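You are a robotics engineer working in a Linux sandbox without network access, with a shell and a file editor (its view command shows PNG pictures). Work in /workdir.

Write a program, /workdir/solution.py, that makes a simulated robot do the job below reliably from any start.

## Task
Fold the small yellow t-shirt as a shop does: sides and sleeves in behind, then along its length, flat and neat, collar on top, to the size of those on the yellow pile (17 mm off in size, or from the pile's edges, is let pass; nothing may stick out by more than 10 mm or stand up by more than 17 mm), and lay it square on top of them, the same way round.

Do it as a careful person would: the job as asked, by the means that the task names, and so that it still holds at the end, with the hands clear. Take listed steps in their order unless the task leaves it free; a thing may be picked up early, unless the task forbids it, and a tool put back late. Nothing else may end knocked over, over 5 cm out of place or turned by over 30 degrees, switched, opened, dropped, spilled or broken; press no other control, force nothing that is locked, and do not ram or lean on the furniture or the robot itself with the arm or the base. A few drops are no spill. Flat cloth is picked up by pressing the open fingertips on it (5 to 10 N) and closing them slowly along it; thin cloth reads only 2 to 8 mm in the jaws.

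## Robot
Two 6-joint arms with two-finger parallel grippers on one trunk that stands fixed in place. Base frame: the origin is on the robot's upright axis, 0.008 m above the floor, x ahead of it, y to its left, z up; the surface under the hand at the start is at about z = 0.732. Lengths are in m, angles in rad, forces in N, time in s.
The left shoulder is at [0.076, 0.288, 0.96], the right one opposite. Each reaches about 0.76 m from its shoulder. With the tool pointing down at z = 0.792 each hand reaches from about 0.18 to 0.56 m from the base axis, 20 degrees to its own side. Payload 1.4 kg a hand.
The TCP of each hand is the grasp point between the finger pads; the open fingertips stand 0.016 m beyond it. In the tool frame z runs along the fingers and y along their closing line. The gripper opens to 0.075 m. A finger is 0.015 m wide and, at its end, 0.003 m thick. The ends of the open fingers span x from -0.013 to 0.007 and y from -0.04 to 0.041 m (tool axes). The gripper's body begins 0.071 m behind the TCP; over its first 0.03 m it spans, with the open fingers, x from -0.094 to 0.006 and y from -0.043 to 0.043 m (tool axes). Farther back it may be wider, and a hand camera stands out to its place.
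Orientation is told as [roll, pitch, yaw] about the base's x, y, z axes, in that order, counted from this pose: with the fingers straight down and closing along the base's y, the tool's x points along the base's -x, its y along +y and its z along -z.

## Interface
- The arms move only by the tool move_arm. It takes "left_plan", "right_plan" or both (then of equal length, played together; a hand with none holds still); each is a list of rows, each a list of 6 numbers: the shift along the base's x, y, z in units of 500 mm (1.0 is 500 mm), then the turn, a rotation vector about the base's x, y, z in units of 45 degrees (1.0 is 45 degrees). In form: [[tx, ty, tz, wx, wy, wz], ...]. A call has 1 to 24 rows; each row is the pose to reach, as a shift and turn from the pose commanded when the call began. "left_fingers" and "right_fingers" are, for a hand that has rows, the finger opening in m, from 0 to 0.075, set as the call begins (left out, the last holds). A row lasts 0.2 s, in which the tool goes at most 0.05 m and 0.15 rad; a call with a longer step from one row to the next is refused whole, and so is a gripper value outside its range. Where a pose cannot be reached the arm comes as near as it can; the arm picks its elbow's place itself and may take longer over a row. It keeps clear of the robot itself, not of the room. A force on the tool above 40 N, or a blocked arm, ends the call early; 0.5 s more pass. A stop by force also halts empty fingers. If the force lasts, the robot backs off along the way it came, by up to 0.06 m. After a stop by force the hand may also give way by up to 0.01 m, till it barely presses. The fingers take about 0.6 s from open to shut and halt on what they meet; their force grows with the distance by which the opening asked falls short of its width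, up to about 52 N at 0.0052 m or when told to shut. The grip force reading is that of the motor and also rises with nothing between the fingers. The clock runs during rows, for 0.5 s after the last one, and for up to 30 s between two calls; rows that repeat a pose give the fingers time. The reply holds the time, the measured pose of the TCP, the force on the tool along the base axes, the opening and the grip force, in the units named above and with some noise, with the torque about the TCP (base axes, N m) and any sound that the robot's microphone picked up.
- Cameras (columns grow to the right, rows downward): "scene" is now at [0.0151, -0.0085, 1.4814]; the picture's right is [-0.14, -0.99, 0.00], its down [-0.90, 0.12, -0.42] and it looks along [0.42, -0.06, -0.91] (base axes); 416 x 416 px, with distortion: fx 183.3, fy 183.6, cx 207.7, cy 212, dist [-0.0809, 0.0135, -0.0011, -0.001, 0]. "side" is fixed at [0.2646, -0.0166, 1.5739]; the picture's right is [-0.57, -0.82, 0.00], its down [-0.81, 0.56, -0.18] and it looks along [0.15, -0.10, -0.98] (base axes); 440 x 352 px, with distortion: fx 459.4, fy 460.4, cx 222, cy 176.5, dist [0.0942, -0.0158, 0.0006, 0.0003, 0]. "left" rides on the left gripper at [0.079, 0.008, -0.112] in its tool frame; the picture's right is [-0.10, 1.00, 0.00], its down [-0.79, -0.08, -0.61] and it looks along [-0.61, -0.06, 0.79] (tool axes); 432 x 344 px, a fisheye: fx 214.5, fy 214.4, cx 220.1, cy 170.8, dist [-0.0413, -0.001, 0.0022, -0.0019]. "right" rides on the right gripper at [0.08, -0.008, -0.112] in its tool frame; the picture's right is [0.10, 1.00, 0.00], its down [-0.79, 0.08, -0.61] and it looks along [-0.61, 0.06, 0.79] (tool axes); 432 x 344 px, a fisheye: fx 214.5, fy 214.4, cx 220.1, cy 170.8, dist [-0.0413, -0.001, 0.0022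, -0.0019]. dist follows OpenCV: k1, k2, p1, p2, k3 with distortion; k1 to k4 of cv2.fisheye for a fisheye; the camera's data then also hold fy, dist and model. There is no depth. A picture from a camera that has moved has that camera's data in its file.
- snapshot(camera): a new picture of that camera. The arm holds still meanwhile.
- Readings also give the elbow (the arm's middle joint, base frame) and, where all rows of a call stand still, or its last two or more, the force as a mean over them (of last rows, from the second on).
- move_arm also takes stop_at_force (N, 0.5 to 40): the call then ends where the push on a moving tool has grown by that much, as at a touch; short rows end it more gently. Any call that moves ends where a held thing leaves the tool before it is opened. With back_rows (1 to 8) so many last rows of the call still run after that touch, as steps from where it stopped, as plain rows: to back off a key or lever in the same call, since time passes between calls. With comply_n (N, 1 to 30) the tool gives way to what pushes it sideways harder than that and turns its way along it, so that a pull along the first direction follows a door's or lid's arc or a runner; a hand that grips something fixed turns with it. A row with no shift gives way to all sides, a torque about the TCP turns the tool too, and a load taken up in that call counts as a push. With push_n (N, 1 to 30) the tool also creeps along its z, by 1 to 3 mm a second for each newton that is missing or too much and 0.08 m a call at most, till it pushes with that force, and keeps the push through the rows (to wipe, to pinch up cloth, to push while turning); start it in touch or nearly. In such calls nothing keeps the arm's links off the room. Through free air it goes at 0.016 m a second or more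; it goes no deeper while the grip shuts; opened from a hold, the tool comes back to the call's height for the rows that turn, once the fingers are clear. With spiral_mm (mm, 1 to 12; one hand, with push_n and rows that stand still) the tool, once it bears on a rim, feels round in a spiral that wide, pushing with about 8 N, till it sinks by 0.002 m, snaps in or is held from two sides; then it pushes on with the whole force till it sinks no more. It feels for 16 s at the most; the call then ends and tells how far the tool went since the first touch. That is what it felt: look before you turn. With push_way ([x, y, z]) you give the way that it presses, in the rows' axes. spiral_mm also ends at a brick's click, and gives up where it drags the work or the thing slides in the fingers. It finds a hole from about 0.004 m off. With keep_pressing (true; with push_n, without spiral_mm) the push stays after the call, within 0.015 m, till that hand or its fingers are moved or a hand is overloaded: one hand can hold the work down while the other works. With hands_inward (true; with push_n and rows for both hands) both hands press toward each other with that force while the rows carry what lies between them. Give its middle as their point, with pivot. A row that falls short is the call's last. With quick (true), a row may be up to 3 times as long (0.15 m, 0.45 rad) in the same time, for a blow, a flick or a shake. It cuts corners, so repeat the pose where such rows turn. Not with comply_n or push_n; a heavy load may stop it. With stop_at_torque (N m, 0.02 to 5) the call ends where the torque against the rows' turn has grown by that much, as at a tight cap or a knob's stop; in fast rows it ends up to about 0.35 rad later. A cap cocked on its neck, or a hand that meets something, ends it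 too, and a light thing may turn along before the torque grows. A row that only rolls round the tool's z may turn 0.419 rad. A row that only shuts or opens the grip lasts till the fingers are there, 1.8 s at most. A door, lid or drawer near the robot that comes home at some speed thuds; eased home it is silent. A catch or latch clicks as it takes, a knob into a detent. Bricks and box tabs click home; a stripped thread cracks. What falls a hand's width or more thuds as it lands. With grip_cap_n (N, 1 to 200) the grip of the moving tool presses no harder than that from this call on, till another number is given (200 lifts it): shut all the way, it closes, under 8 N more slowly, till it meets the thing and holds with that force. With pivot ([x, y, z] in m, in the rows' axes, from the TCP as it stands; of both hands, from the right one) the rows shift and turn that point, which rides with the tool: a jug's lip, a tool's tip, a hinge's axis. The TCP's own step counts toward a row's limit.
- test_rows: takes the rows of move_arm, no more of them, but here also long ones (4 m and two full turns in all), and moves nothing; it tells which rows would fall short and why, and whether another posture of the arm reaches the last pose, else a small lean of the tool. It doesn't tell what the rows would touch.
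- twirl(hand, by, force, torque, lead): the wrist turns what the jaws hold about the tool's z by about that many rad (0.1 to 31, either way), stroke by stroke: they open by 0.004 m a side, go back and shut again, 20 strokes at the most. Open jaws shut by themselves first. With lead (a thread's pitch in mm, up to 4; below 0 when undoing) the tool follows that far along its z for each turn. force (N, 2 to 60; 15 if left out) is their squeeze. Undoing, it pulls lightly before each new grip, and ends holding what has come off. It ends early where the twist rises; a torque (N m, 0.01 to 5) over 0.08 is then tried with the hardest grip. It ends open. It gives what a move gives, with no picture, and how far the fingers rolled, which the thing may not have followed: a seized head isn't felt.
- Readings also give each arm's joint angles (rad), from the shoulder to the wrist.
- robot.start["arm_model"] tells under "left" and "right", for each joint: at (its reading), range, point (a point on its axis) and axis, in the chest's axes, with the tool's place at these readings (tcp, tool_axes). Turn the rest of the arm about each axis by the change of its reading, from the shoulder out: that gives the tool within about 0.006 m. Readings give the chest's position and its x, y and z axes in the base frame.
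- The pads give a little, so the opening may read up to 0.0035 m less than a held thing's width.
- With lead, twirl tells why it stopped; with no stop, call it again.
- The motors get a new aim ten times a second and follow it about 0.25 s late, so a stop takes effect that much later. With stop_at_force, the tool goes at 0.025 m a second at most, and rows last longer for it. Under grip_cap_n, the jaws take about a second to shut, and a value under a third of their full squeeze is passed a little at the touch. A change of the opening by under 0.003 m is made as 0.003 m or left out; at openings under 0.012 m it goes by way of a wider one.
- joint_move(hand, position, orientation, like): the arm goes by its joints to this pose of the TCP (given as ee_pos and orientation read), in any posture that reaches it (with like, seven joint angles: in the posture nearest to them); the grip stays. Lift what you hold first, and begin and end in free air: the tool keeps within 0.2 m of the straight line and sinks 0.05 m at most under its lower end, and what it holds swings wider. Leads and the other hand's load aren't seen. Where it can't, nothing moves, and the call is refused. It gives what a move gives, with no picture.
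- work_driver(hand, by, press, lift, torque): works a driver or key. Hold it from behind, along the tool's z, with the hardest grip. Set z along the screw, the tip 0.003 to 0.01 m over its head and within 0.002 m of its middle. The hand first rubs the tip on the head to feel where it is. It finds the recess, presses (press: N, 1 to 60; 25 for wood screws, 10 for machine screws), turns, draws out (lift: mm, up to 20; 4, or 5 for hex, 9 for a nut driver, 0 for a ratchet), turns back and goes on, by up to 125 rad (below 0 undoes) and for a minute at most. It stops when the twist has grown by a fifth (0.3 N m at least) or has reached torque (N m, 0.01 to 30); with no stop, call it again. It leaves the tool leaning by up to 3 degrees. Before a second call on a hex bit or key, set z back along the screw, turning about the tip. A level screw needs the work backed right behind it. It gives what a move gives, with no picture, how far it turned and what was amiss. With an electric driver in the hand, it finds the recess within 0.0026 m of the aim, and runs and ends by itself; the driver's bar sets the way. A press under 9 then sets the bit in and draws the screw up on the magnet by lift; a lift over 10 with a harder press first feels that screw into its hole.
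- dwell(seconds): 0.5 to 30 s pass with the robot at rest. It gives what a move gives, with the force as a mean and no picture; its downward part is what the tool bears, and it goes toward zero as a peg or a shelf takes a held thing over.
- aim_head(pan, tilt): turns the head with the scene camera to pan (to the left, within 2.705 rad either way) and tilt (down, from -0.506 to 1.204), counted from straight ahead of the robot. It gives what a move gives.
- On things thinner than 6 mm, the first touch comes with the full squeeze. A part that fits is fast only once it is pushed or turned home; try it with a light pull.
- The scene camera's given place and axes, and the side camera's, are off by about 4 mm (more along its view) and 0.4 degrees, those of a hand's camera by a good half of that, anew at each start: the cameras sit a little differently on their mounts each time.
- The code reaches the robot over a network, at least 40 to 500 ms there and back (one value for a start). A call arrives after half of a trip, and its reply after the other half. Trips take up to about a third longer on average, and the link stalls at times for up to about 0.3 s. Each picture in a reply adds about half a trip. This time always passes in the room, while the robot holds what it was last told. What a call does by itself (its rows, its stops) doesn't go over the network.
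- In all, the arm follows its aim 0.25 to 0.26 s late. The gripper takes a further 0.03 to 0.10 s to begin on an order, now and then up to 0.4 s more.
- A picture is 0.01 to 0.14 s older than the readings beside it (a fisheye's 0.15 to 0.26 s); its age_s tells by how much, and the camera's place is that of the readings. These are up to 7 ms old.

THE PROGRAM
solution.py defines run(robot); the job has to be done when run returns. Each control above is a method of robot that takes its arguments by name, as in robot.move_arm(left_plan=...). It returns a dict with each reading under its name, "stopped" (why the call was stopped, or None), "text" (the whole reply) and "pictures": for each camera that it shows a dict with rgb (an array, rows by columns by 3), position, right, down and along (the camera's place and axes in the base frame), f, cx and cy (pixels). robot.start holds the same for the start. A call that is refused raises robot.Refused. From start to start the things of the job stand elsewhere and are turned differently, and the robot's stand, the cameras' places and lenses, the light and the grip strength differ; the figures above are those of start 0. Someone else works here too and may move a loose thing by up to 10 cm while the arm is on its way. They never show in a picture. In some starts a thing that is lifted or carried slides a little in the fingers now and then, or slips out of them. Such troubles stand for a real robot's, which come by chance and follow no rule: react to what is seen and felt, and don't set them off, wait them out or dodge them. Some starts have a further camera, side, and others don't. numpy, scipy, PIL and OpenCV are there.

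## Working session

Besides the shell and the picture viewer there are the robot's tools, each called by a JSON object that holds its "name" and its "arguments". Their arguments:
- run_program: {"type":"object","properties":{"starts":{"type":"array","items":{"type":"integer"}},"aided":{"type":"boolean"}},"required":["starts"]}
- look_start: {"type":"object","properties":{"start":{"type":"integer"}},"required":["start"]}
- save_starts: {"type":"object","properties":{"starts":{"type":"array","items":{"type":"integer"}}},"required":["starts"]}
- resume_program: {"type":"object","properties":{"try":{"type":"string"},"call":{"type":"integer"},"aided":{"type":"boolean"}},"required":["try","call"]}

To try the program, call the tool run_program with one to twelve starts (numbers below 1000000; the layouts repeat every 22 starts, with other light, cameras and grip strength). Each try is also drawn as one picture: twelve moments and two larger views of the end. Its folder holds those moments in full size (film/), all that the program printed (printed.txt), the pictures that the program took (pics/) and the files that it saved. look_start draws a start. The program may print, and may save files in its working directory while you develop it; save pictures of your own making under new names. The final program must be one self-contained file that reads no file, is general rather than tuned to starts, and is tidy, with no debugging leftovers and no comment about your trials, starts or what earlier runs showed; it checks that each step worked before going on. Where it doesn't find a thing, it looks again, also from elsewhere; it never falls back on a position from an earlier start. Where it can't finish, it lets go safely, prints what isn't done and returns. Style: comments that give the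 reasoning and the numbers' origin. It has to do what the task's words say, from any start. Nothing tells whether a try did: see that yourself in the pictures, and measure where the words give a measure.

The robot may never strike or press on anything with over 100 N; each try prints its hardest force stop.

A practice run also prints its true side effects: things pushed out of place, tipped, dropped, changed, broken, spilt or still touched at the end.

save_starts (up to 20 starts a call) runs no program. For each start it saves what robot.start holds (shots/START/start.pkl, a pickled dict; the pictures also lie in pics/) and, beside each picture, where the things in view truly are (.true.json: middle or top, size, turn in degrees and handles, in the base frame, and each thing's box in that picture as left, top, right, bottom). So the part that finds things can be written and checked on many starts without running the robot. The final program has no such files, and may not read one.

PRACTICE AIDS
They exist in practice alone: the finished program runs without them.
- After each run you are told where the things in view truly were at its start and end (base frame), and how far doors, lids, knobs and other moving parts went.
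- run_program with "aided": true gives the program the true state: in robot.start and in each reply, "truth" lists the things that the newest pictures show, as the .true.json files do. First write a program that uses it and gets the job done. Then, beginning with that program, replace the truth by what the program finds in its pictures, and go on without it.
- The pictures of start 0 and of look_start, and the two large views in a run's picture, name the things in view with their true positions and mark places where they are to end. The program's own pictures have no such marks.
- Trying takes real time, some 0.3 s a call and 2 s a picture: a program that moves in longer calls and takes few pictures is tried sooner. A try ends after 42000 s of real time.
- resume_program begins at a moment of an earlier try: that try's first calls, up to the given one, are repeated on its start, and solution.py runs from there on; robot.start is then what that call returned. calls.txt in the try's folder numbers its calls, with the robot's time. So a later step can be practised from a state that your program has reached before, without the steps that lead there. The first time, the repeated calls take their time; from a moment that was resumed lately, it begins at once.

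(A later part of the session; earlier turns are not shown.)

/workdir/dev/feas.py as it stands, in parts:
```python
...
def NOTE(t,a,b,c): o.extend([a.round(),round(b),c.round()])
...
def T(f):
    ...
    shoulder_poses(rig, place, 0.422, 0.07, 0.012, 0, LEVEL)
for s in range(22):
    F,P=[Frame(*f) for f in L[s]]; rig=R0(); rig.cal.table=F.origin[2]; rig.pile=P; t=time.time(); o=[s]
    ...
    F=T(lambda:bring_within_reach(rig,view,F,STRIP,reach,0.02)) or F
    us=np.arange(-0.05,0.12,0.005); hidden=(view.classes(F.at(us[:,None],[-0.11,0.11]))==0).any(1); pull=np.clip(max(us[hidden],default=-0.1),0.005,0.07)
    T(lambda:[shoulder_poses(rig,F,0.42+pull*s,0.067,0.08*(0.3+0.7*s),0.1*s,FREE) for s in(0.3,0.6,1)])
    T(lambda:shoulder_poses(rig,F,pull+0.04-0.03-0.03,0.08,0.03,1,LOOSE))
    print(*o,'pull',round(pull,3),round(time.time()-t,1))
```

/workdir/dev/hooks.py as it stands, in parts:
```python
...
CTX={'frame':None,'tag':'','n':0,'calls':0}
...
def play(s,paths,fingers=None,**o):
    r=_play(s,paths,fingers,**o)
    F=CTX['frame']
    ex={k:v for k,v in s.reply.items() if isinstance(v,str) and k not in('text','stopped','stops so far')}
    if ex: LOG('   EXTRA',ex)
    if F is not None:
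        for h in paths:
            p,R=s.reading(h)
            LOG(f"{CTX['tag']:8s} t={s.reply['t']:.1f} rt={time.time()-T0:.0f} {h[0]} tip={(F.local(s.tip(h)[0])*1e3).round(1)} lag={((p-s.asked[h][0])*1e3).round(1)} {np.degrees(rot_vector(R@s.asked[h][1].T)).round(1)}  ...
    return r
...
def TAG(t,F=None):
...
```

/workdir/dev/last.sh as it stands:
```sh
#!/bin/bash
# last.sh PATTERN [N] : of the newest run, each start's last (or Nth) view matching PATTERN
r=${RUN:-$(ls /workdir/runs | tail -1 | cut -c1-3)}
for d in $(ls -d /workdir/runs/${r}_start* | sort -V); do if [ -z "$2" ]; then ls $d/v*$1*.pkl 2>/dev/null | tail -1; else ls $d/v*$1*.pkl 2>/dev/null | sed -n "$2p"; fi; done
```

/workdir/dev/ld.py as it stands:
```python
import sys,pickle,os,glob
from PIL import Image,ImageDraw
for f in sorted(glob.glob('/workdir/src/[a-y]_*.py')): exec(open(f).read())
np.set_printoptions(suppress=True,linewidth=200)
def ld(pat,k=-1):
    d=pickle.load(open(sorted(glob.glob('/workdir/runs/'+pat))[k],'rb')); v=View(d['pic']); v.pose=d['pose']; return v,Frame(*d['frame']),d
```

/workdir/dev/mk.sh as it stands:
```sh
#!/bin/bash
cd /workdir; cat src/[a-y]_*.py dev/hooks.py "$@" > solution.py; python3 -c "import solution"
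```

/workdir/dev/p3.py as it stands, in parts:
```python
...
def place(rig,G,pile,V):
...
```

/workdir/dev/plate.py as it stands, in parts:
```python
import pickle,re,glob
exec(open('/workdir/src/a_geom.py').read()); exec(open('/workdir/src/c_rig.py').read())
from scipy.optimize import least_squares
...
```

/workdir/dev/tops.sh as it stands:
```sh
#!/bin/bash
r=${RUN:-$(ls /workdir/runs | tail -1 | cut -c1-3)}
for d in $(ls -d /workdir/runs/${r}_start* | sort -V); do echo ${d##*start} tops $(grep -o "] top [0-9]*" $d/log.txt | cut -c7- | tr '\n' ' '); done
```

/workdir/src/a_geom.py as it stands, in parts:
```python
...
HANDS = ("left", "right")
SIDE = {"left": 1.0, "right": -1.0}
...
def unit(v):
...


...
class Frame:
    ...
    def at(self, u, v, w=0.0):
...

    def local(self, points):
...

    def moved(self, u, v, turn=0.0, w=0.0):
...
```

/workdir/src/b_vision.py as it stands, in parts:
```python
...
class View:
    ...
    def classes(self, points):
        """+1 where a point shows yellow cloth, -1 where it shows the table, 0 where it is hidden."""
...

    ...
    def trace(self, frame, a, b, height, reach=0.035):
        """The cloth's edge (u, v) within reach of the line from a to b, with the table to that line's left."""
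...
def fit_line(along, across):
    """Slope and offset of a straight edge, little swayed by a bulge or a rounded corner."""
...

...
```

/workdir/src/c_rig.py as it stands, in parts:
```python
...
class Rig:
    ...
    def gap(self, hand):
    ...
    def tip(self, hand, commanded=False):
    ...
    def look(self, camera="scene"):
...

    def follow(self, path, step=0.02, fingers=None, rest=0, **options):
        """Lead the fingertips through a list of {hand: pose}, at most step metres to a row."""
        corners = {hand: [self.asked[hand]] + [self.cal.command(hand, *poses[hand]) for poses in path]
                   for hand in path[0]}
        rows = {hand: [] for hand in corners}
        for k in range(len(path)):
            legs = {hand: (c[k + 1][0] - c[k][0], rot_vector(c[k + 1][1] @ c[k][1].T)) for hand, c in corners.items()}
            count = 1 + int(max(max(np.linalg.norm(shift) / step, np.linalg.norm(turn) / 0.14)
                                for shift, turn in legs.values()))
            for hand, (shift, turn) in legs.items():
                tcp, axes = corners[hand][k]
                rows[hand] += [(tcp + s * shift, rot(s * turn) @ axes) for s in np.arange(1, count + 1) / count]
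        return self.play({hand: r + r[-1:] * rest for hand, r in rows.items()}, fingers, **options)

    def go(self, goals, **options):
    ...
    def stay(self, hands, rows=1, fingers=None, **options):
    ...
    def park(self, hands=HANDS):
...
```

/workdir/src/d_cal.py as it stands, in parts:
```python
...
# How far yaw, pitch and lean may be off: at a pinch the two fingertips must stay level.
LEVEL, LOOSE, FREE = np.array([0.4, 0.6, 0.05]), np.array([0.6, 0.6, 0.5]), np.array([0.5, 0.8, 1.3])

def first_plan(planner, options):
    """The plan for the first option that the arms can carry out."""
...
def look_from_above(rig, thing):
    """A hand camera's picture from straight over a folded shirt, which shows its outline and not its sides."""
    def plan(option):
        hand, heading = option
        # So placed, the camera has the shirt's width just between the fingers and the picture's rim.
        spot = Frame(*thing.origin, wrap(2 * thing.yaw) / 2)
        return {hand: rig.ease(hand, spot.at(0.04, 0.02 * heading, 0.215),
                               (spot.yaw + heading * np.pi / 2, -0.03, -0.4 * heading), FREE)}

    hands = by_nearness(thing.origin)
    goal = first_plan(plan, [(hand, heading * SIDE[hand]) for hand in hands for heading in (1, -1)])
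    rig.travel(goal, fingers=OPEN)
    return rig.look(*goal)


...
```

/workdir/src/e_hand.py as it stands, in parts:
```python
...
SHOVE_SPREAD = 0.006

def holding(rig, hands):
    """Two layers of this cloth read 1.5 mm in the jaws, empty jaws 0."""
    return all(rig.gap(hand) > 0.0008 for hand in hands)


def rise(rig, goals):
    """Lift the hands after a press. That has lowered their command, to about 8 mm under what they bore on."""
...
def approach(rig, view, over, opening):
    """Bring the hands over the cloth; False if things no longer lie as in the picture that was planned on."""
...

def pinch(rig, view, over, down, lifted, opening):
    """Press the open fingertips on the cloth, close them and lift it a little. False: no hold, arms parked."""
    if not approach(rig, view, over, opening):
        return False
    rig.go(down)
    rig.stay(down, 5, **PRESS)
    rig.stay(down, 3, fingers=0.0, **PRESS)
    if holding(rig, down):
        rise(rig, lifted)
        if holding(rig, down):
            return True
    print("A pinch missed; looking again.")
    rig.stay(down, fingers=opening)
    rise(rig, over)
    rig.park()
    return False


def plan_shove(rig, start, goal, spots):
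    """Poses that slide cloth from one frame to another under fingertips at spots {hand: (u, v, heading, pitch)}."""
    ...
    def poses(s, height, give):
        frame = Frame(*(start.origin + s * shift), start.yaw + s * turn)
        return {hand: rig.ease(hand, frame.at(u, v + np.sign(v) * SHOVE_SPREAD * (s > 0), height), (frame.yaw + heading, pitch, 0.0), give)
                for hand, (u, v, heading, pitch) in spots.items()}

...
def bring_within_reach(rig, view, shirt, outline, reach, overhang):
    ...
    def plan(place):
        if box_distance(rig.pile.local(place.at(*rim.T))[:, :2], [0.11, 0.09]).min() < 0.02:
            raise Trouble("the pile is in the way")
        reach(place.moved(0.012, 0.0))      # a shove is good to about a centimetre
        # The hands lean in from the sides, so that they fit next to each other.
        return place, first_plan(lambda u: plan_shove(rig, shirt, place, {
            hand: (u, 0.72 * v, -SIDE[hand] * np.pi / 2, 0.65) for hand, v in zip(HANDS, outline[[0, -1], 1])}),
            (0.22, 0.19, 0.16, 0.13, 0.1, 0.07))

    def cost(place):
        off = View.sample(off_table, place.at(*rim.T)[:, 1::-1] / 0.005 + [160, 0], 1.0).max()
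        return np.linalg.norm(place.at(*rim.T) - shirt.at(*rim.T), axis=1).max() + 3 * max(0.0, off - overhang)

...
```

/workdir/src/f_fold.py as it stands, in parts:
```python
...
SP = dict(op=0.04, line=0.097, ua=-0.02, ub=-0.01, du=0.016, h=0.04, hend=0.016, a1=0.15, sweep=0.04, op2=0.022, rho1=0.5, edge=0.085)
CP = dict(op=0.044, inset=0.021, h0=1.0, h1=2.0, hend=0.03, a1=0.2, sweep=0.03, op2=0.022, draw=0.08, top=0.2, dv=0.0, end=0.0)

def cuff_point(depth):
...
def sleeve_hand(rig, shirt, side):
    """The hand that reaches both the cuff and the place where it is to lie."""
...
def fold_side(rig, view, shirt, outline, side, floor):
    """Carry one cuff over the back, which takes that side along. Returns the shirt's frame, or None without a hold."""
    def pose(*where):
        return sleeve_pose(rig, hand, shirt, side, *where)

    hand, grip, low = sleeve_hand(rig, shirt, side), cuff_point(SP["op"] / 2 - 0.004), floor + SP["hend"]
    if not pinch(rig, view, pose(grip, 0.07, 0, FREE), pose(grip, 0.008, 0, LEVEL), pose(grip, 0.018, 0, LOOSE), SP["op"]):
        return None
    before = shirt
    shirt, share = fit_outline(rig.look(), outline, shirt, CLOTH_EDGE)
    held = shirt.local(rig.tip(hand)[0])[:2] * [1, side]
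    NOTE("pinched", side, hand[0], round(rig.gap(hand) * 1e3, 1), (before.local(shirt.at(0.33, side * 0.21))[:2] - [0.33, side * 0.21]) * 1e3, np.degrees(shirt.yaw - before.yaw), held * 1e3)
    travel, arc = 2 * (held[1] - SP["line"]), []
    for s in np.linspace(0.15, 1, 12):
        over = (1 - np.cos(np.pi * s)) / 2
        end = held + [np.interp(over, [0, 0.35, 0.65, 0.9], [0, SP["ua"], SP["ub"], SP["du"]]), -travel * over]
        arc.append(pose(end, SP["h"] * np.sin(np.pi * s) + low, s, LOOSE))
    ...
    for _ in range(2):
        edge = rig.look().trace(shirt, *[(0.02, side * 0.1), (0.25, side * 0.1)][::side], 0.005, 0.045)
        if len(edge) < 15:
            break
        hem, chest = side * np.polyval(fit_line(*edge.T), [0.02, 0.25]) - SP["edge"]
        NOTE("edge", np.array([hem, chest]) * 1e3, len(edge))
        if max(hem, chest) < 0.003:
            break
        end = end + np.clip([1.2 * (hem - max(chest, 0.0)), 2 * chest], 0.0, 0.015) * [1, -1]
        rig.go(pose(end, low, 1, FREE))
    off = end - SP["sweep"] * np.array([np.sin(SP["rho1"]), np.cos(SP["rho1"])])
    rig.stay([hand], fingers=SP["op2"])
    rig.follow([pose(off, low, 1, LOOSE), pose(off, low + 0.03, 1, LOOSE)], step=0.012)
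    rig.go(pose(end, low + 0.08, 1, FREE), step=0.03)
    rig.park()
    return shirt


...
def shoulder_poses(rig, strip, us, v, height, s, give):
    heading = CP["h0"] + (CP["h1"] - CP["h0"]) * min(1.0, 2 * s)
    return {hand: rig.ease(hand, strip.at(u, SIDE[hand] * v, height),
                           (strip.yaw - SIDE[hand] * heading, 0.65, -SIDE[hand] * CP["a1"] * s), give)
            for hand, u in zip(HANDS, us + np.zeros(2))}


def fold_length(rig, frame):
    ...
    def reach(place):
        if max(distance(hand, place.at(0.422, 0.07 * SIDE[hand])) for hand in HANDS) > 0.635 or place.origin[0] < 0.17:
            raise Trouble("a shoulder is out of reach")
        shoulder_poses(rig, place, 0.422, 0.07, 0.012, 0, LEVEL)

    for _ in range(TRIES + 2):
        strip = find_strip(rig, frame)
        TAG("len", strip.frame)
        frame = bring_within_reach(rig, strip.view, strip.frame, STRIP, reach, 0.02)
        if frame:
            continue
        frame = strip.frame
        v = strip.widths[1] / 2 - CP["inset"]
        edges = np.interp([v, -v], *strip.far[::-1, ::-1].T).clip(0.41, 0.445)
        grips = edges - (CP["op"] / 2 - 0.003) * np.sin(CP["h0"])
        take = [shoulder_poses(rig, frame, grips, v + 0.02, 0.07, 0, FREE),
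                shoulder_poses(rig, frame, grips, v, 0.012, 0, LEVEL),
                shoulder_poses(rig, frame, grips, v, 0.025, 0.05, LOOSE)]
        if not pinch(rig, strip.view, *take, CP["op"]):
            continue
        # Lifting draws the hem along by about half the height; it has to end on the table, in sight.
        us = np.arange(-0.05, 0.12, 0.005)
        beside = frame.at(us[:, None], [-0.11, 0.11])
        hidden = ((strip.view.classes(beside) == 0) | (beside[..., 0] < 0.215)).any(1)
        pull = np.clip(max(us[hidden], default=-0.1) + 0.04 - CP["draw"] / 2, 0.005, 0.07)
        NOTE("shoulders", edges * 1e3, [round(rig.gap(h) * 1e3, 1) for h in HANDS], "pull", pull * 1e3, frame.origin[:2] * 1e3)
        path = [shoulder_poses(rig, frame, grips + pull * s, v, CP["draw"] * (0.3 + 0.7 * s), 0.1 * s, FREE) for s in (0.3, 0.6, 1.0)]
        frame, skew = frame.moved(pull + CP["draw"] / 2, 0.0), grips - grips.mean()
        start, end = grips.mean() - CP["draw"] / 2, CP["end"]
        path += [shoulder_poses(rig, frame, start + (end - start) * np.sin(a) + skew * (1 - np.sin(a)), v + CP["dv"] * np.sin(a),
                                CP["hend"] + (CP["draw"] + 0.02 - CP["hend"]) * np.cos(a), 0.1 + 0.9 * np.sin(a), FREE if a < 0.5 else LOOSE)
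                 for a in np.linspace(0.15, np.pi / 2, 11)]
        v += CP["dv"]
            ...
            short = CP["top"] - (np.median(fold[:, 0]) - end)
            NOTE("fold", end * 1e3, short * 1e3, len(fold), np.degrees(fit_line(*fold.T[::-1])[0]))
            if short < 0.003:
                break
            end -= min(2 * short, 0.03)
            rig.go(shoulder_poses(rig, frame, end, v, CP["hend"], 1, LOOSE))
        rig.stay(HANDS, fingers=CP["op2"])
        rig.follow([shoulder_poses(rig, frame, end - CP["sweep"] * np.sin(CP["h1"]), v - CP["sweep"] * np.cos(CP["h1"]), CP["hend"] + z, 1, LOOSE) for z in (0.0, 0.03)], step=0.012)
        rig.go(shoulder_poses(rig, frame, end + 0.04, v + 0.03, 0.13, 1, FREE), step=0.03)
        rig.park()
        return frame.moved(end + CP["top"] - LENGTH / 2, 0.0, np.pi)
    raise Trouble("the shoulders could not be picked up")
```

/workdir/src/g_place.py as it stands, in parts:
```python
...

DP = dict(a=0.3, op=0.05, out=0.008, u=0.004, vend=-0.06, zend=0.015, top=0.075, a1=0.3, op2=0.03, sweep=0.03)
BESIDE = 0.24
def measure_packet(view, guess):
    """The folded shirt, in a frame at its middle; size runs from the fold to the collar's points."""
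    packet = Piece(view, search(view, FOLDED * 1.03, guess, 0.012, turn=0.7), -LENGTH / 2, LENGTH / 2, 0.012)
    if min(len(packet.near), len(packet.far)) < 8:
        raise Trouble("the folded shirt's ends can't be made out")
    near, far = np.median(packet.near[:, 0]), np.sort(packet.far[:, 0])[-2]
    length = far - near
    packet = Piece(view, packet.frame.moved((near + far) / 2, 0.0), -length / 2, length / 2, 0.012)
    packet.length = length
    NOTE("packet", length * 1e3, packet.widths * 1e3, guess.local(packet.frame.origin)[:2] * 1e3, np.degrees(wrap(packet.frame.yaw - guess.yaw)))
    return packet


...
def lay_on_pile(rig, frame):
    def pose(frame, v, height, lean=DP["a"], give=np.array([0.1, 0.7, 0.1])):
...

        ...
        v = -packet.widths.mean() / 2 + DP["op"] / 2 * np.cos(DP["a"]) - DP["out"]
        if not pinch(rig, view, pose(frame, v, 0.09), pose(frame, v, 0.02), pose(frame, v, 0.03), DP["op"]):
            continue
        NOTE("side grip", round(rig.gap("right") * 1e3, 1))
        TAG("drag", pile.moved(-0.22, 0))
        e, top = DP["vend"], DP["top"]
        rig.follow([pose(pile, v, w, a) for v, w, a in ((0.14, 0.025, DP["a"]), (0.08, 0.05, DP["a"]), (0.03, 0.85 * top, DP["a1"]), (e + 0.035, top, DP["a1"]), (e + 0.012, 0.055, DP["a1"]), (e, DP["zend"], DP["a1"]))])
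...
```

```bash
cd /workdir && python3 - <<'EOF'
s=open('src/d_cal.py').read()
s=s.replace('''    return rig.look(*goal)
''','''    view = rig.look(*goal)
    view.warmth[:] = 1.0        # nothing hides the cloth from here: all that isn't yellow lies beyond its edge
    return view
''').replace("np.array([0.4, 0.6, 0.05])","np.array([0.4, 0.6, 0.01])")
open('src/d_cal.py','w').write(s)

s=open('src/e_hand.py').read()
s=s.replace('''close them and lift it a little. False: no hold, arms parked."""
    if not approach(rig, view, over, opening):
        return False
''','''close them and lift it a little.

    Returns the heights at which the hands bore on it; None, with the arms parked, if they got no hold.
    """
    if not approach(rig, view, over, opening):
        return None
''').replace("def pinch(rig, view, over, down, lifted, opening):","def pinch(rig, view, over, down, lifted, opening, least=0.0013):")
s=s.replace('''    if holding(rig, down):
        rise(rig, lifted)
        if holding(rig, down):
            return True
''','''    heights = np.array([rig.tip(hand)[0][2] - rig.cal.table for hand in down])
    NOTE("gap", *[rig.gap(h) * 1e3 for h in down], heights * 1e3)
    if holding(rig, down, least):
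        rise(rig, lifted)
        if holding(rig, down, least):
            return heights
''').replace('''    rise(rig, over)
    rig.park()
    return False''','''    rise(rig, over)
    rig.park()
    return None''').replace("def holding(rig, hands):","def holding(rig, hands, least=0.0008):").replace("> 0.0008 for","> least for")
s=s.replace('''frame.at(u, v + np.sign(v) * SHOVE_SPREAD * (s > 0), height)''','''frame.at(u, v + SIDE[hand] * SHOVE_SPREAD * pitch / 0.65 * (s > 0), height)''')
s=s.replace('''        reach(place.moved(0.012, 0.0))      # a shove is good to about a centimetre
        # The hands lean in from the sides, so that they fit next to each other.
        return place, first_plan(lambda u: plan_shove(rig, shirt, place, {
            hand: (u, 0.72 * v, -SIDE[hand] * np.pi / 2, 0.65) for hand, v in zip(HANDS, outline[[0, -1], 1])}),
            (0.22, 0.19, 0.16, 0.13, 0.1, 0.07))
''','''        for u, v in ((0.0, 0.0), (0.015, 0.01), (0.015, -0.01)):        # a shove may fall short by so much
            reach(place.moved(u, v))
        # Cloth wrinkles where it is pushed or left to trail far, so the hands stand abreast ahead of its middle.
        # They lean in from the sides, so that they fit next to each other.
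        du, dv = unit(shirt.local(place.at(0.22, 0.0))[:2] - [0.22, 0.0])
        return place, first_plan(lambda middle: plan_shove(rig, shirt, place, {
            hand: (middle + 0.06 * du + 0.11 * side * dv, outline[0, 1] * (0.3 * dv + 0.7 * side * abs(du)),
                   -side * np.pi / 2, 0.65) for hand, side in SIDE.items()}), (0.22, 0.19, 0.25, 0.16))
''')
open('src/e_hand.py','w').write(s)

s=open('src/f_fold.py').read()
s=s.replace('''    hand, grip, low = sleeve_hand(rig, shirt, side), cuff_point(SP["op"] / 2 - 0.004), floor + SP["hend"]
    if not pinch(rig, view, pose(grip, 0.07, 0, FREE), pose(grip, 0.008, 0, LEVEL), pose(grip, 0.018, 0, LOOSE), SP["op"]):
        return None
''','''    hand, grip = sleeve_hand(rig, shirt, side), cuff_point(SP["op"] / 2 - 0.004)
    touch = pinch(rig, view, pose(grip, 0.07, 0, FREE), pose(grip, 0.008, 0, LEVEL), pose(grip, 0.02, 0, LOOSE), SP["op"])
    if touch is None:
        return None
    low = floor + SP["hend"] + np.clip(touch[0] - 0.0045, -0.004, 0.008)
''')
s=s.replace('''        end = end + np.clip([1.2 * (hem - max(chest, 0.0)), 2 * chest], 0.0, 0.015) * [1, -1]
''','''        across = np.clip(1.2 * chest - 0.15 * hem, 0.0, 0.015)
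        end = end + [np.clip(0.6 * hem + 0.25 * across, 0.0, 0.015), -across]
''')
s=s.replace("> 0.635 or place.origin[0] < 0.17","> 0.63 or place.origin[0] < 0.16")
s=s.replace(".clip(0.41, 0.445)",".clip(0.41, 0.436)").replace('(CP["op"] / 2 - 0.003) * np.sin','(CP["op"] / 2 + CP["deep"]) * np.sin')
s=s.replace('''        if not pinch(rig, strip.view, *take, CP["op"]):
            continue
''','''        touch = pinch(rig, strip.view, *take, CP["op"])
        if touch is None:
            continue
        low = CP["hend"] + np.clip(touch - 0.007, -0.004, 0.004)
''')
a=s.index("        pull = np.clip("); b=s.index("        rig.go(shoulder_poses(rig, frame, end + 0.04")
s=s[:a]+'''        pull = np.clip(max(us[hidden], default=-0.1) + 0.02, 0.01, 0.08)
        NOTE("shoulders", edges * 1e3, "pull", pull * 1e3, frame.origin[:2] * 1e3)
        v += CP["dv"]
        rig.follow([shoulder_poses(rig, frame, grips + pull * s, v, CP["draw"] * (0.4 + 0.6 * s), 0.1 * s, FREE) for s in (0.3, 0.6, 1.0)], step=0.03)
        drawn = 0.4 * CP["draw"] - 0.012
        frame, skew = frame.moved(pull + drawn, 0.0), grips - grips.mean()
        start, end = grips.mean() - drawn, CP["end"]
        path = []
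        for s in np.linspace(0, 1, CP["n"] + 1)[1:]:
            over = (1 - np.cos(np.pi * s)) / 2
            path.append(shoulder_poses(rig, frame, start + (end - start) * over + skew * (1 - over), v,
                                       CP["draw"] * (1 - s) + low * s + CP["bulge"] * np.sin(np.pi * s), 0.1 + 0.9 * over, FREE if s < 0.5 else LOOSE))
        rig.follow(path, step=0.14, spin=0.42, quick=True)
        TAG("cend", frame.moved(0.305, 0, np.pi))
        for _ in range(3):
            fold = rig.look().trace(frame, (end + 0.185, 0.06), (end + 0.185, -0.06), 0.014, 0.05)
            if len(fold) < 4:
                break
            short = CP["top"] - (np.median(fold[:, 0]) - end)
            NOTE("fold", end * 1e3, short * 1e3, "hem", HEM(frame), np.degrees(fit_line(*fold.T[::-1])[0]))
            step = min(2 * short, 0.03, frame.at(end, [-v, v])[:, 0].min() - 0.195)
            if step < 0.006:
                break
            end -= step
            rig.go(shoulder_poses(rig, frame, end, v, low, 1, LOOSE))
        rig.stay(HANDS, fingers=CP["op2"])
        rig.follow(first_plan(lambda sweep: [shoulder_poses(rig, frame, end - sweep * np.sin(CP["h1"]), v - sweep * np.cos(CP["h1"]), low + z, 1, LOOSE) for z in (CP["zs"], 0.03)], [CP["sweep"], 0.02, 0.01, 0.0]), step=0.012)
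'''+s[b:]
s=s.replace('''strip.at(u, SIDE[hand] * v, height),''','''strip.at(u, SIDE[hand] * v, w),''').replace("for hand, u in zip(HANDS, us + np.zeros(2))}","for hand, u, w in zip(HANDS, us + np.zeros(2), height + np.zeros(2))}")
s=s.replace("CP = dict(op=0.044, inset=0.021, h0=1.0, h1=2.0,","CP = dict(n=11, bulge=0.05, deep=0.0, zs=0.0, op=0.044, inset=0.021, h0=0.9, h1=2.0,").replace("dv=0.0,","dv=0.003,")
open('src/f_fold.py','w').write(s)

s=open('src/c_rig.py').read()
s=s.replace("def follow(self, path, step=0.02, fingers","def follow(self, path, step=0.02, spin=0.14, fingers").replace("np.linalg.norm(turn) / 0.14)","np.linalg.norm(turn) / spin)").replace("at most step metres to a row","at most step metres and spin radians to a row")
open('src/c_rig.py','w').write(s)

s=open('src/g_place.py').read()
s=s.replace("/ 2, 0.012)","/ 2, 0.02)")
s=s.replace("DP = dict(a=0.3, op=0.05, out=0.008, u=0.004, vend=-0.06,","DP = dict(a=0.12, op=0.06, out=0.002, u=0.0, vend=-0.024,")
s=s.replace('''        if not pinch(rig, view, pose(frame, v, 0.09), pose(frame, v, 0.02), pose(frame, v, 0.03), DP["op"]):
            continue
        NOTE("side grip", round(rig.gap("right") * 1e3, 1))
''','''        if pinch(rig, view, pose(frame, v, 0.09), pose(frame, v, 0.016), pose(frame, v, 0.03), DP["op"], 0.0046) is None:
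            DP["op"] = min(DP["op"] + 0.01, 0.075)
            continue
''').replace('''e, top = DP["vend"], DP["top"]''','''e, top = DP["op"] - DP["out"] - packet.widths.mean() / 2 + DP["vend"], DP["top"]''')
open('src/g_place.py','w').write(s)
s=open('dev/hooks.py').read()
s=s.replace("    F=CTX['frame']\n    if F is not None:\n        CTX['n']+=1","    F=CTX['frame']; CTX['truth']=[t for t in r.get('truth') or [] if 'own_corners' in t]\n    if F is not None:\n        CTX['n']+=1")
s+='''def HEM(F): return F.local(np.array(CTX['truth'][0]['own_corners'][:2]))[:,0]*1e3 if CTX['truth'] else ''
'''
open('dev/hooks.py','w').write(s)
s=open('dev/feas.py').read().replace("> 0.635 or place.origin[0] < 0.17","> 0.63 or place.origin[0] < 0.16").replace("hidden=(view.classes(F.at(us[:,None],[-0.11,0.11]))==0).any(1); pull=np.clip(max(us[hidden],default=-0.1),0.005,0.07)","B=F.at(us[:,None],[-0.11,0.11]); hidden=((view.classes(B)==0)|(B[...,0]<0.215)).any(1); o.append(round(max(us[hidden],default=-1),3)); pull=np.clip(max(us[hidden],default=-0.1)+0.02,0.01,0.08)").replace("pull+0.04-0.03-0.03","pull+0.02")
open('dev/feas.py','w').write(s)
EOF
python3 dev/feas.py; cat > dev/v.py <<'EOF'
VAR={0:dict(CP=dict(n=5)),
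 1:dict(CP=dict(draw=0.06,bulge=0.1),DP=dict(op=0.05,a=0.15)),
 4:dict(CP=dict(draw=0.06,bulge=0.1,n=5),DP=dict(a1=0.7,sweep=0.02)),
 6:dict(CP=dict(draw=0.05,bulge=0.05,n=5),DP=dict(op=0.07,a=0.1,out=0.004)),
 7:dict(CP=dict(draw=0.11,bulge=0.05),DP=dict(op=0.05,a=0.0,out=-0.006)),
 9:dict(CP=dict(draw=0.05,bulge=0.05),DP=dict(op=0.06,a=0.2,out=0.002)),
 11:dict(CP=dict(draw=0.11,bulge=0.05,n=6,zs=-0.008),DP=dict(op=0.05,a=0.15,a1=0.7,sweep=0.02)),
 12:dict(CP=dict(hend=0.022,n=7),DP=dict(op=0.05,a=0.08,out=-0.002)),
 13:dict(CP=dict(a1=0.5,n=7),DP=dict(op=0.06,a=0.12,out=0.008)),
 15:dict(CP=dict(h1=1.6,n=7),DP=dict(op=0.06,a=0.0,out=-0.006)),
 20:dict(CP=dict(inset=0.015,dv=0.0,n=7,zs=-0.008),DP=dict(op=0.065,a=0.2,out=0.004,a1=0.55))}
EOF
dev/mk.sh dev/v.py; cat > dev/sum.sh <<'EOF'
#!/bin/bash
/workdir/dev/g.sh "RES ($1)" ${2:-130} | sed 's/RES //' | awk '{s=$1; $1=""; a[s]=a[s] $0 ";"} END{for(k in a) print k, a[k]}' | sed 's/pinched/P/g; s/edge/e/g; s/SAY A pinch missed; looking again./MISS/g; s/gap/g/g' | sort -n
EOF
chmod +x dev/sum.sh
```

```text
0 [ 0. 40.] 0 [254. -33.] rl 2.3 [-50.  -0.] -4 [205. -41.] 0.015 pull 0.035 2.6
1 [-30.  60.] 0 [234. 176.] ll 0.3 [ -70. -120.] -8 [182.  47.] 0.115 pull 0.08 2.0
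2 [-30. -20.] 0 [233.  43.] rl 2.2 [-30.  -0.] 0 [203.  45.] 0.02 pull 0.04 2.5
3 rl 0.1 [-50. -20.] 0 [194.  16.] 0.02 pull 0.04 0.4
4 rl 0.0 0.015 pull 0.035 0.1
5 rl 0.0 [-30.  -0.] 2 [187. -25.] 0.03 pull 0.05 0.3
6 [-110.   60.] 0 [223. 151.] ll 0.3 [ -50. -120.] -9 [192.  25.] 0.065 pull 0.08 1.5
7 [-10.  20.] 0 [217. 148.] ll 0.4 [-50. -80.] -2 [170.  66.] 0.045 pull 0.065 0.7
8 rl 0.1 [-40.  -0.] 0 [205.  55.] 0.02 pull 0.04 0.4
9 rl 0.0 0.04 pull 0.06 0.1
10 [-80.  80.] 0 [222. 115.] ll 0.6 NO:oulder is out of reach 0.04 NO:reach [0.65 0.24 0.78] pull 0.06 13.7
11 rl 0.0 0.005 pull 0.025 0.1
12 [-100.  -20.] 0 [ 188. -115.] rr 4.3 [-20.  40.] 1 [169. -74.] 0.05 pull 0.07 4.5
13 rl 0.1 [-60. -80.] 18 [180. -49.] 0.035 pull 0.055 0.5
14 [-30.  40.] 0 [258. -32.] rl 1.7 [-60.  20.] -4 [196. -21.] 0.025 pull 0.045 2.0
15 [-30.  80.] 0 [264.  16.] rl 3.1 [-60. -40.] 11 [198. -12.] 0.07 pull 0.08 3.6
16 rl 0.1 0.025 pull 0.045 0.1
17 [-20.  40.] 0 [216. 153.] ll 2.7 [-30. -60.] 0 [181.  95.] 0.04 pull 0.06 3.0
18 [-30. -40.] 0 [244.   4.] rl 1.2 [-50.  40.] -10 [188.  35.] 0.025 pull 0.045 1.5
19 rl 0.1 [-20.  -0.] 2 [198.  13.] 0.02 pull 0.04 0.3
20 ll 0.0 [ -60. -200.] 0 [185.  -1.] 0.04 pull 0.06 0.8
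21 [  0. -40.] 0 [249.  89.] rl 0.9 [-40. -40.] 9 [199.  63.] 0.03 pull 0.05 1.3
```

```bash
cd /workdir && python3 - <<'EOF'
s=open('src/e_hand.py').read()
a=s.index("        # Cloth wrinkles where"); b=s.index("    def cost(place)")
s=s[:a]+'''        ways = [unit(shirt.local(place.at(0.22, 0.0))[:2] - [0.22, 0.0]), (-1.0, 0.0)]
        return place, first_plan(lambda spots: plan_shove(rig, shirt, place, spots),
                                 [stance(middle, *way) for way in ways for middle in (0.22, 0.19, 0.25, 0.16)])

    def stance(middle, du, dv):
        # Cloth wrinkles where it is pushed or left to trail far, so the hands stand abreast, ahead of its middle.
        # They lean in from the sides, so that they fit next to each other.
        return {hand: (middle + 0.06 * du + 0.11 * side * dv, outline[0, 1] * (0.3 * dv + 0.7 * side * abs(du)),
                       -side * np.pi / 2, 0.65) for hand, side in SIDE.items()}

'''+s[b:]
open('src/e_hand.py','w').write(s)
EOF
sed -i 's/for s in range(22):/for s in eval(sys.argv[1]) if sys.argv[1:] else range(22):/' dev/feas.py; python3 dev/feas.py '[10]'; dev/mk.sh dev/v.py
```

```text
10 [-80.  80.] 0 [222. 115.] ll 0.6 [-70. -40.] -25 [176.  49.] 0.08 pull 0.08 1.4
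```

{"name": "run_program", "arguments": {"starts": [0,1,4,6,7,9,10,11,12,13,15,20], "aided": true}}

```text
start 0: the program ran to its end; ended at 223 s after 112 calls; force stops 0; side effects: none; picture: runs/034_start0/film.png
truly, at the start (base frame, m): small yellow t-shirt middle [0.489, -0.038, 0.734], its own corners (two of the hem, then the upper outer ends) [[0.285, -0.237, 0.733], [0.235, 0.092, 0.734], [0.564, 0.229, 0.735], [0.641, -0.27, 0.735]], the middle of its top edge [0.689, -0.007, 0.733], 100% lying open; folded yellow t-shirt middle [0.349, -0.512, 0.763], turned -117.0 degrees; folded yellow t-shirt middle [0.358, -0.51, 0.742], turned -119.0 degrees
truly, at the end (base frame, m): small yellow t-shirt middle [0.339, -0.51, 0.788], its own corners (two of the hem, then the upper outer ends) [[0.44, -0.514, 0.779], [0.407, -0.583, 0.779], [0.315, -0.504, 0.779], [0.36, -0.558, 0.796]], the middle of its top edge [0.431, -0.559, 0.779], 26% lying open; folded yellow t-shirt middle [0.349, -0.512, 0.763], turned -117.0 degrees; folded yellow t-shirt middle [0.358, -0.51, 0.742], turned -119.0 degrees

start 1: the program ran to its end; ended at 241 s after 111 calls; force stops 0; side effects: none; picture: runs/034_start1/film.png
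truly, at the start (base frame, m): small yellow t-shirt middle [0.501, 0.154, 0.733], its own corners (two of the hem, then the upper outer ends) [[0.296, -0.044, 0.733], [0.248, 0.285, 0.733], [0.578, 0.42, 0.734], [0.651, -0.079, 0.734]], the middle of its top edge [0.702, 0.183, 0.733], 100% lying open; folded yellow t-shirt middle [0.5, -0.231, 0.762], turned -101.0 degrees; folded yellow t-shirt middle [0.508, -0.226, 0.741], turned -104.0 degrees
truly, at the end (base frame, m): small yellow t-shirt middle [0.532, 0.021, 0.744], its own corners (two of the hem, then the upper outer ends) [[0.599, 0.033, 0.737], [0.584, -0.044, 0.739], [0.537, 0.012, 0.736], [0.527, 0.036, 0.737]], the middle of its top edge [0.656, 0.004, 0.733], 30% lying open; folded yellow t-shirt middle [0.5, -0.231, 0.762], turned -101.0 degrees; folded yellow t-shirt middle [0.508, -0.226, 0.741], turned -104.0 degrees

start 4: the program ran to its end; ended at 190 s after 95 calls; force stops 0; side effects: none; picture: runs/034_start4/film.png
truly, at the start (base frame, m): small yellow t-shirt middle [0.431, -0.02, 0.745], its own corners (two of the hem, then the upper outer ends) [[0.196, -0.182, 0.744], [0.203, 0.151, 0.744], [0.55, 0.229, 0.744], [0.54, -0.275, 0.745]], the middle of its top edge [0.634, -0.025, 0.744], 100% lying open; folded yellow t-shirt middle [0.369, -0.49, 0.773], turned -87.0 degrees; folded yellow t-shirt middle [0.381, -0.483, 0.752], turned -90.0 degrees
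truly, at the end (base frame, m): small yellow t-shirt middle [0.371, -0.493, 0.799], its own corners (two of the hem, then the upper outer ends) [[0.446, -0.447, 0.789], [0.433, -0.547, 0.789], [0.357, -0.518, 0.796], [0.369, -0.465, 0.789]], the middle of its top edge [0.466, -0.533, 0.785], 28% lying open; folded yellow t-shirt middle [0.369, -0.49, 0.773], turned -87.0 degrees; folded yellow t-shirt middle [0.381, -0.483, 0.752], turned -90.0 degrees

start 6: the program ran to its end; ended at 230 s after 113 calls; force stops 0; side effects: none; picture: runs/034_start6/film.png
truly, at the start (base frame, m): small yellow t-shirt middle [0.57, 0.146, 0.737], its own corners (two of the hem, then the upper outer ends) [[0.367, -0.055, 0.736], [0.315, 0.274, 0.737], [0.643, 0.413, 0.737], [0.722, -0.085, 0.737]], the middle of its top edge [0.77, 0.178, 0.736], 100% lying open
truly, at the end (base frame, m): small yellow t-shirt middle [0.576, -0.313, 0.791], its own corners (two of the hem, then the upper outer ends) [[0.645, -0.249, 0.781], [0.663, -0.339, 0.782], [0.574, -0.318, 0.789], [0.628, -0.349, 0.808]], the middle of its top edge [0.676, -0.321, 0.778], 27% lying open

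start 7: the program ran to its end; ended at 216 s after 109 calls; force stops 0; side effects: none; picture: runs/034_start7/film.png
truly, at the start (base frame, m): small yellow t-shirt middle [0.46, 0.137, 0.745], its own corners (two of the hem, then the upper outer ends) [[0.234, -0.038, 0.745], [0.221, 0.295, 0.745], [0.564, 0.394, 0.746], [0.584, -0.11, 0.746]], the middle of its top edge [0.662, 0.145, 0.745], 100% lying open; folded yellow t-shirt middle [0.431, -0.325, 0.774], turned -55.0 degrees; folded yellow t-shirt middle [0.437, -0.315, 0.753], turned -57.0 degrees
truly, at the end (base frame, m): small yellow t-shirt middle [0.428, -0.334, 0.801], its own corners (two of the hem, then the upper outer ends) [[0.468, -0.257, 0.791], [0.51, -0.317, 0.799], [0.43, -0.341, 0.793], [0.477, -0.343, 0.807]], the middle of its top edge [0.519, -0.283, 0.786], 26% lying open

start 9: the program ran to its end; ended at 193 s after 93 calls; force stops 0; side effects: none; picture: runs/034_start9/film.png
truly, at the start (base frame, m): small yellow t-shirt middle [0.408, 0.053, 0.738], its own corners (two of the hem, then the upper outer ends) [[0.171, -0.105, 0.737], [0.183, 0.227, 0.737], [0.532, 0.301, 0.738], [0.513, -0.203, 0.738]], the middle of its top edge [0.611, 0.045, 0.737], 100% lying open; folded yellow t-shirt middle [0.388, -0.402, 0.766], turned -98.0 degrees; folded yellow t-shirt middle [0.398, -0.404, 0.745], turned -101.0 degrees
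truly, at the end (base frame, m): small yellow t-shirt middle [0.382, -0.398, 0.792], its own corners (two of the hem, then the upper outer ends) [[0.461, -0.371, 0.784], [0.444, -0.453, 0.782], [0.375, -0.409, 0.788], [0.431, -0.436, 0.799]], the middle of its top edge [0.49, -0.417, 0.778], 27% lying open; folded yellow t-shirt middle [0.388, -0.402, 0.766], turned -98.0 degrees; folded yellow t-shirt middle [0.398, -0.404, 0.745], turned -101.0 degrees

start 10: the program ran to its end; ended at 252 s after 112 calls; force stops 0; side effects: none; picture: runs/034_start10/film.png
truly, at the start (base frame, m): small yellow t-shirt middle [0.538, 0.174, 0.741], its own corners (two of the hem, then the upper outer ends) [[0.399, -0.075, 0.74], [0.258, 0.227, 0.741], [0.535, 0.451, 0.741], [0.749, -0.006, 0.741]], the middle of its top edge [0.722, 0.26, 0.74], 100% lying open; folded yellow t-shirt middle [0.432, -0.294, 0.77], turned -81.0 degrees; folded yellow t-shirt middle [0.441, -0.29, 0.748], turned -83.0 degrees
truly, at the end (base frame, m): small yellow t-shirt middle [0.423, -0.298, 0.795], its own corners (two of the hem, then the upper outer ends) [[0.479, -0.236, 0.785], [0.503, -0.294, 0.787], [0.436, -0.269, 0.785], [0.451, -0.292, 0.79]], the middle of its top edge [0.523, -0.302, 0.781], 26% lying open

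start 11: the program ran to its end; ended at 177 s after 101 calls; force stops 0; side effects: none; picture: runs/034_start11/film.png
truly, at the start (base frame, m): small yellow t-shirt middle [0.441, -0.026, 0.735], its own corners (two of the hem, then the upper outer ends) [[0.208, -0.191, 0.735], [0.211, 0.142, 0.735], [0.558, 0.225, 0.736], [0.554, -0.279, 0.736]], the middle of its top edge [0.644, -0.028, 0.735], 100% lying open; folded yellow t-shirt middle [0.302, -0.443, 0.764], turned -85.0 degrees; folded yellow t-shirt middle [0.314, -0.433, 0.743], turned -88.0 degrees
truly, at the end (base frame, m): small yellow t-shirt middle [0.308, -0.435, 0.79], its own corners (two of the hem, then the upper outer ends) [[0.237, -0.468, 0.782], [0.234, -0.381, 0.781], [0.318, -0.416, 0.782], [0.273, -0.414, 0.796]], the middle of its top edge [0.209, -0.448, 0.776], 27% lying open; folded yellow t-shirt middle [0.302, -0.443, 0.764], turned -85.0 degrees; folded yellow t-shirt middle [0.314, -0.433, 0.743], turned -88.0 degrees

start 12: the program ran to its end; ended at 233 s after 112 calls; force stops 0; side effects: none; picture: runs/034_start12/film.png
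truly, at the start (base frame, m): small yellow t-shirt middle [0.52, -0.101, 0.738], its own corners (two of the hem, then the upper outer ends) [[0.285, -0.263, 0.738], [0.292, 0.07, 0.738], [0.64, 0.149, 0.739], [0.629, -0.355, 0.738]], the middle of its top edge [0.723, -0.105, 0.737], 100% lying open; folded yellow t-shirt middle [0.384, -0.537, 0.767], turned -82.0 degrees; folded yellow t-shirt middle [0.394, -0.53, 0.746], turned -85.0 degrees
truly, at the end (base frame, m): small yellow t-shirt middle [0.379, -0.529, 0.792], its own corners (two of the hem, then the upper outer ends) [[0.452, -0.465, 0.783], [0.451, -0.575, 0.783], [0.394, -0.513, 0.782], [0.434, -0.549, 0.791]], the middle of its top edge [0.488, -0.539, 0.779], 28% lying open; folded yellow t-shirt middle [0.386, -0.545, 0.767], turned -80.0 degrees; folded yellow t-shirt middle [0.394, -0.531, 0.746], turned -85.0 degrees

start 13: the program ran to its end; ended at 243 s after 120 calls; force stops 0; side effects: none; picture: runs/034_start13/film.png
truly, at the start (base frame, m): small yellow t-shirt middle [0.483, -0.062, 0.75], its own corners (two of the hem, then the upper outer ends) [[0.211, -0.15, 0.75], [0.313, 0.167, 0.75], [0.669, 0.144, 0.751], [0.515, -0.337, 0.751]], the middle of its top edge [0.676, -0.124, 0.75], 100% lying open; folded yellow t-shirt middle [0.396, -0.555, 0.779], turned -128.0 degrees; folded yellow t-shirt middle [0.405, -0.553, 0.758], turned -131.0 degrees
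truly, at the end (base frame, m): small yellow t-shirt middle [0.384, -0.555, 0.804], its own corners (two of the hem, then the upper outer ends) [[0.469, -0.578, 0.798], [0.396, -0.636, 0.797], [0.411, -0.555, 0.794], [0.403, -0.619, 0.81]], the middle of its top edge [0.472, -0.626, 0.791], 29% lying open; folded yellow t-shirt middle [0.396, -0.555, 0.779], turned -128.0 degrees; folded yellow t-shirt middle [0.405, -0.553, 0.758], turned -131.0 degrees

start 15: the program ran to its end; ended at 222 s after 111 calls; force stops 0; side effects: none; picture: runs/034_start15/film.png
truly, at the start (base frame, m): small yellow t-shirt middle [0.507, -0.111, 0.736], its own corners (two of the hem, then the upper outer ends) [[0.248, -0.232, 0.735], [0.31, 0.096, 0.735], [0.667, 0.115, 0.736], [0.572, -0.381, 0.736]], the middle of its top edge [0.706, -0.149, 0.735], 100% lying open; folded yellow t-shirt middle [0.356, -0.585, 0.764], turned -126.0 degrees; folded yellow t-shirt middle [0.365, -0.582, 0.743], turned -129.0 degrees
truly, at the end (base frame, m): small yellow t-shirt middle [0.34, -0.588, 0.79], its own corners (two of the hem, then the upper outer ends) [[0.413, -0.607, 0.78], [0.36, -0.667, 0.781], [0.343, -0.585, 0.78], [0.363, -0.645, 0.797]], the middle of its top edge [0.428, -0.656, 0.776], 27% lying open; folded yellow t-shirt middle [0.356, -0.585, 0.764], turned -126.0 degrees; folded yellow t-shirt middle [0.365, -0.582, 0.743], turned -129.0 degrees

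start 20: the program ran to its end; ended at 275 s after 120 calls; force stops 2, the hardest at 50 N; side effects: none; picture: runs/034_start20/film.png
truly, at the start (base frame, m): small yellow t-shirt middle [0.46, 0.221, 0.74], its own corners (two of the hem, then the upper outer ends) [[0.242, 0.037, 0.739], [0.217, 0.369, 0.739], [0.555, 0.482, 0.74], [0.594, -0.021, 0.74]], the middle of its top edge [0.662, 0.237, 0.739], 100% lying open; folded yellow t-shirt middle [0.497, -0.31, 0.768], turned -80.0 degrees; folded yellow t-shirt middle [0.507, -0.305, 0.747], turned -83.0 degrees
truly, at the end (base frame, m): small yellow t-shirt middle [0.489, -0.303, 0.792], its own corners (two of the hem, then the upper outer ends) [[0.57, -0.246, 0.786], [0.574, -0.324, 0.795], [0.504, -0.27, 0.784], [0.527, -0.341, 0.792]], the middle of its top edge [0.592, -0.308, 0.78], 27% lying open
```

```bash
cd /workdir; dev/sum.sh 'FAIL|SAY|gap|fold|packet'; dev/tops.sh | awk '{printf "%s:",$1; for(i=NF-8;i<=NF;i++) printf " %s",$i; printf "; "}'; W=130 python3 dev/top.py $(dev/last.sh strip) / $(dev/last.sh turn 1) / $(dev/last.sh t_packet 1) / $(dev/last.sh t_laid)
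```

```text
0  g 3.4 [4]; g 3.0 [5]; g 3.0 3.4 [8 7]; fold 0.0 18.3 hem [-17 -9] 5.8; fold -30 19.4 hem [-44 -39] 5.5; fold -60 20.2 hem [-74 -69] 3.9; packet 214 [181 190] [-1 2] 1.3; g 8.4 [6];
1  g 2.9 [4]; g 3.1 [4]; g 6.2 3.3 [7 8]; fold 0.0 4.9 hem [18 16] -2.8; fold -9.8 3.9 hem [11 13] -2.8; fold -17.5 5.1 hem [3 8] -3.0; packet 234 [186 196] [13 2] 1.1; FAIL Trouble('an arm was stopped on its way: right hand out of reach, approached as far as the arm can: row 24 (row 24: the ar;
4  g 3.1 [4]; g 3.2 [5]; g 4.1 3.2 [7 8]; fold 0.0 12.8 hem [13 8] -3.1; fold -25.6 10.7 hem [-10 -16] -4.4; fold -47 11.4 hem [-31 -39] -3.8; packet 225 [189 196] [5 10] -0.1; g 8.8 [7];
6  g 3.8 [5]; g 3.0 [5]; g 2.4 5.9 [7 10]; fold 0.0 17.8 hem [-14 1] 5.0; fold -30 17.3 hem [-39 -30] 2.5; fold -60 18.1 hem [-56 -57] 3.0; packet 219 [179 191] [2 -1] -0.6; g 8.4 [13];
7  g 2.9 [7]; g 3.2 [4]; g 3.8 3.2 [7 6]; fold 0.0 -1.0 hem [11 14] 2.9; packet 218 [181 196] [-1 6] -2.2; g 9.0 [9];
9  g 3.2 [4]; g 3.0 [5]; g 3.2 3.0 [6 7]; fold 0.0 8.4 hem [6 8] 2.4; fold -16.7 8.0 hem [-8 -5] 3.2; fold -33 7.9 hem [-23 -20] 2.1; packet 218 [183 198] [0 3] 2.3; g 6.9 [7];
10  g 2.0 [9]; g 3.1 [3]; g 2.5 4.2 [6 7]; fold 0.0 6.6 hem [17 0] -2.5; fold -13.3 7.7 hem [8 -9] -0.8; fold -28.7 6.5 hem [-6 -23] -0.7; packet 217 [172 190] [-2 5] 2.2; g 8.1 [7];
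11  g 3.2 [3]; g 3.2 [4]; g 3.2 5.8 [7 4]; fold 0.0 13.1 hem [-4 10] 3.6; fold -26.2 11.7 hem [-30 -15] 4.0; fold -50 12.9 hem [-54 -38] 4.3; packet 214 [191 194] [-7 10] -1.4; g 5.1 [9];
12  g 3.7 [5]; g 3.0 [5]; g 3.0 2.2 [7 7]; fold 0.0 7.6 hem [1 11] -0.3; fold -15.3 6.5 hem [-12 -3] -0.7; fold -28.3 6.0 hem [-24 -16] 0.1; packet 220 [177 189] [1 6] 0.6; g 8.5 [9];
13  g 3.1 [4]; g 2.4 [11]; g 2.4 3.3 [12 6]; fold 0.0 8.2 hem [-6 15] 6.4; fold -16.3 10.8 hem [-21 1] 6.9; fold -38 9.5 hem [-44 -21] 8.0; packet 225 [187 198] [0 7] 3.7; g 7.9 [6];
15  g 3.2 [4]; g 3.2 [5]; g 5.8 2.5 [7 6]; fold 0.0 17.2 hem [-6 11] 2.8; fold -30 15.3 hem [-32 -18] 1.3; fold -60 15.6 hem [-63 -48] 0.9; packet 228 [177 194] [4 0] 0.1; g 10.1 [6];
20  g 3.1 [5]; g 3.1 [5]; g 3.1 3.1 [7 6]; fold 0.0 9.6 hem [-7 2] -2.5; fold -19.1 9.5 hem [-25 -16] -1.9; fold -38 9.4 hem [-44 -35] -2.1; packet 214 [188 200] [-1 -1] 2.0; g 6.6 [7];
0: 52 52 50 50 53 53 52 52 45; 1: 49 49 42 42 42 42 42 42 42; 4: 62 60 43 43 43 43 41 41 47; 6: 67 66 41 41 44 44 43 43 46; 7: 32 55 44 44 43 43 42 42 50; 9: 66 67 48 48 47 47 46 46 49; 10: 52 52 47 47 44 44 44 44 42; 11: 43 43 43 43 43 43 43 43 46; 12: 48 48 42 42 41 41 42 42 56; 13: 38 38 37 37 37 37 37 37 46; 15: 49 49 38 38 40 40 40 40 45; 20: 53 53 42 42 43 43 43 43 47; 
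```

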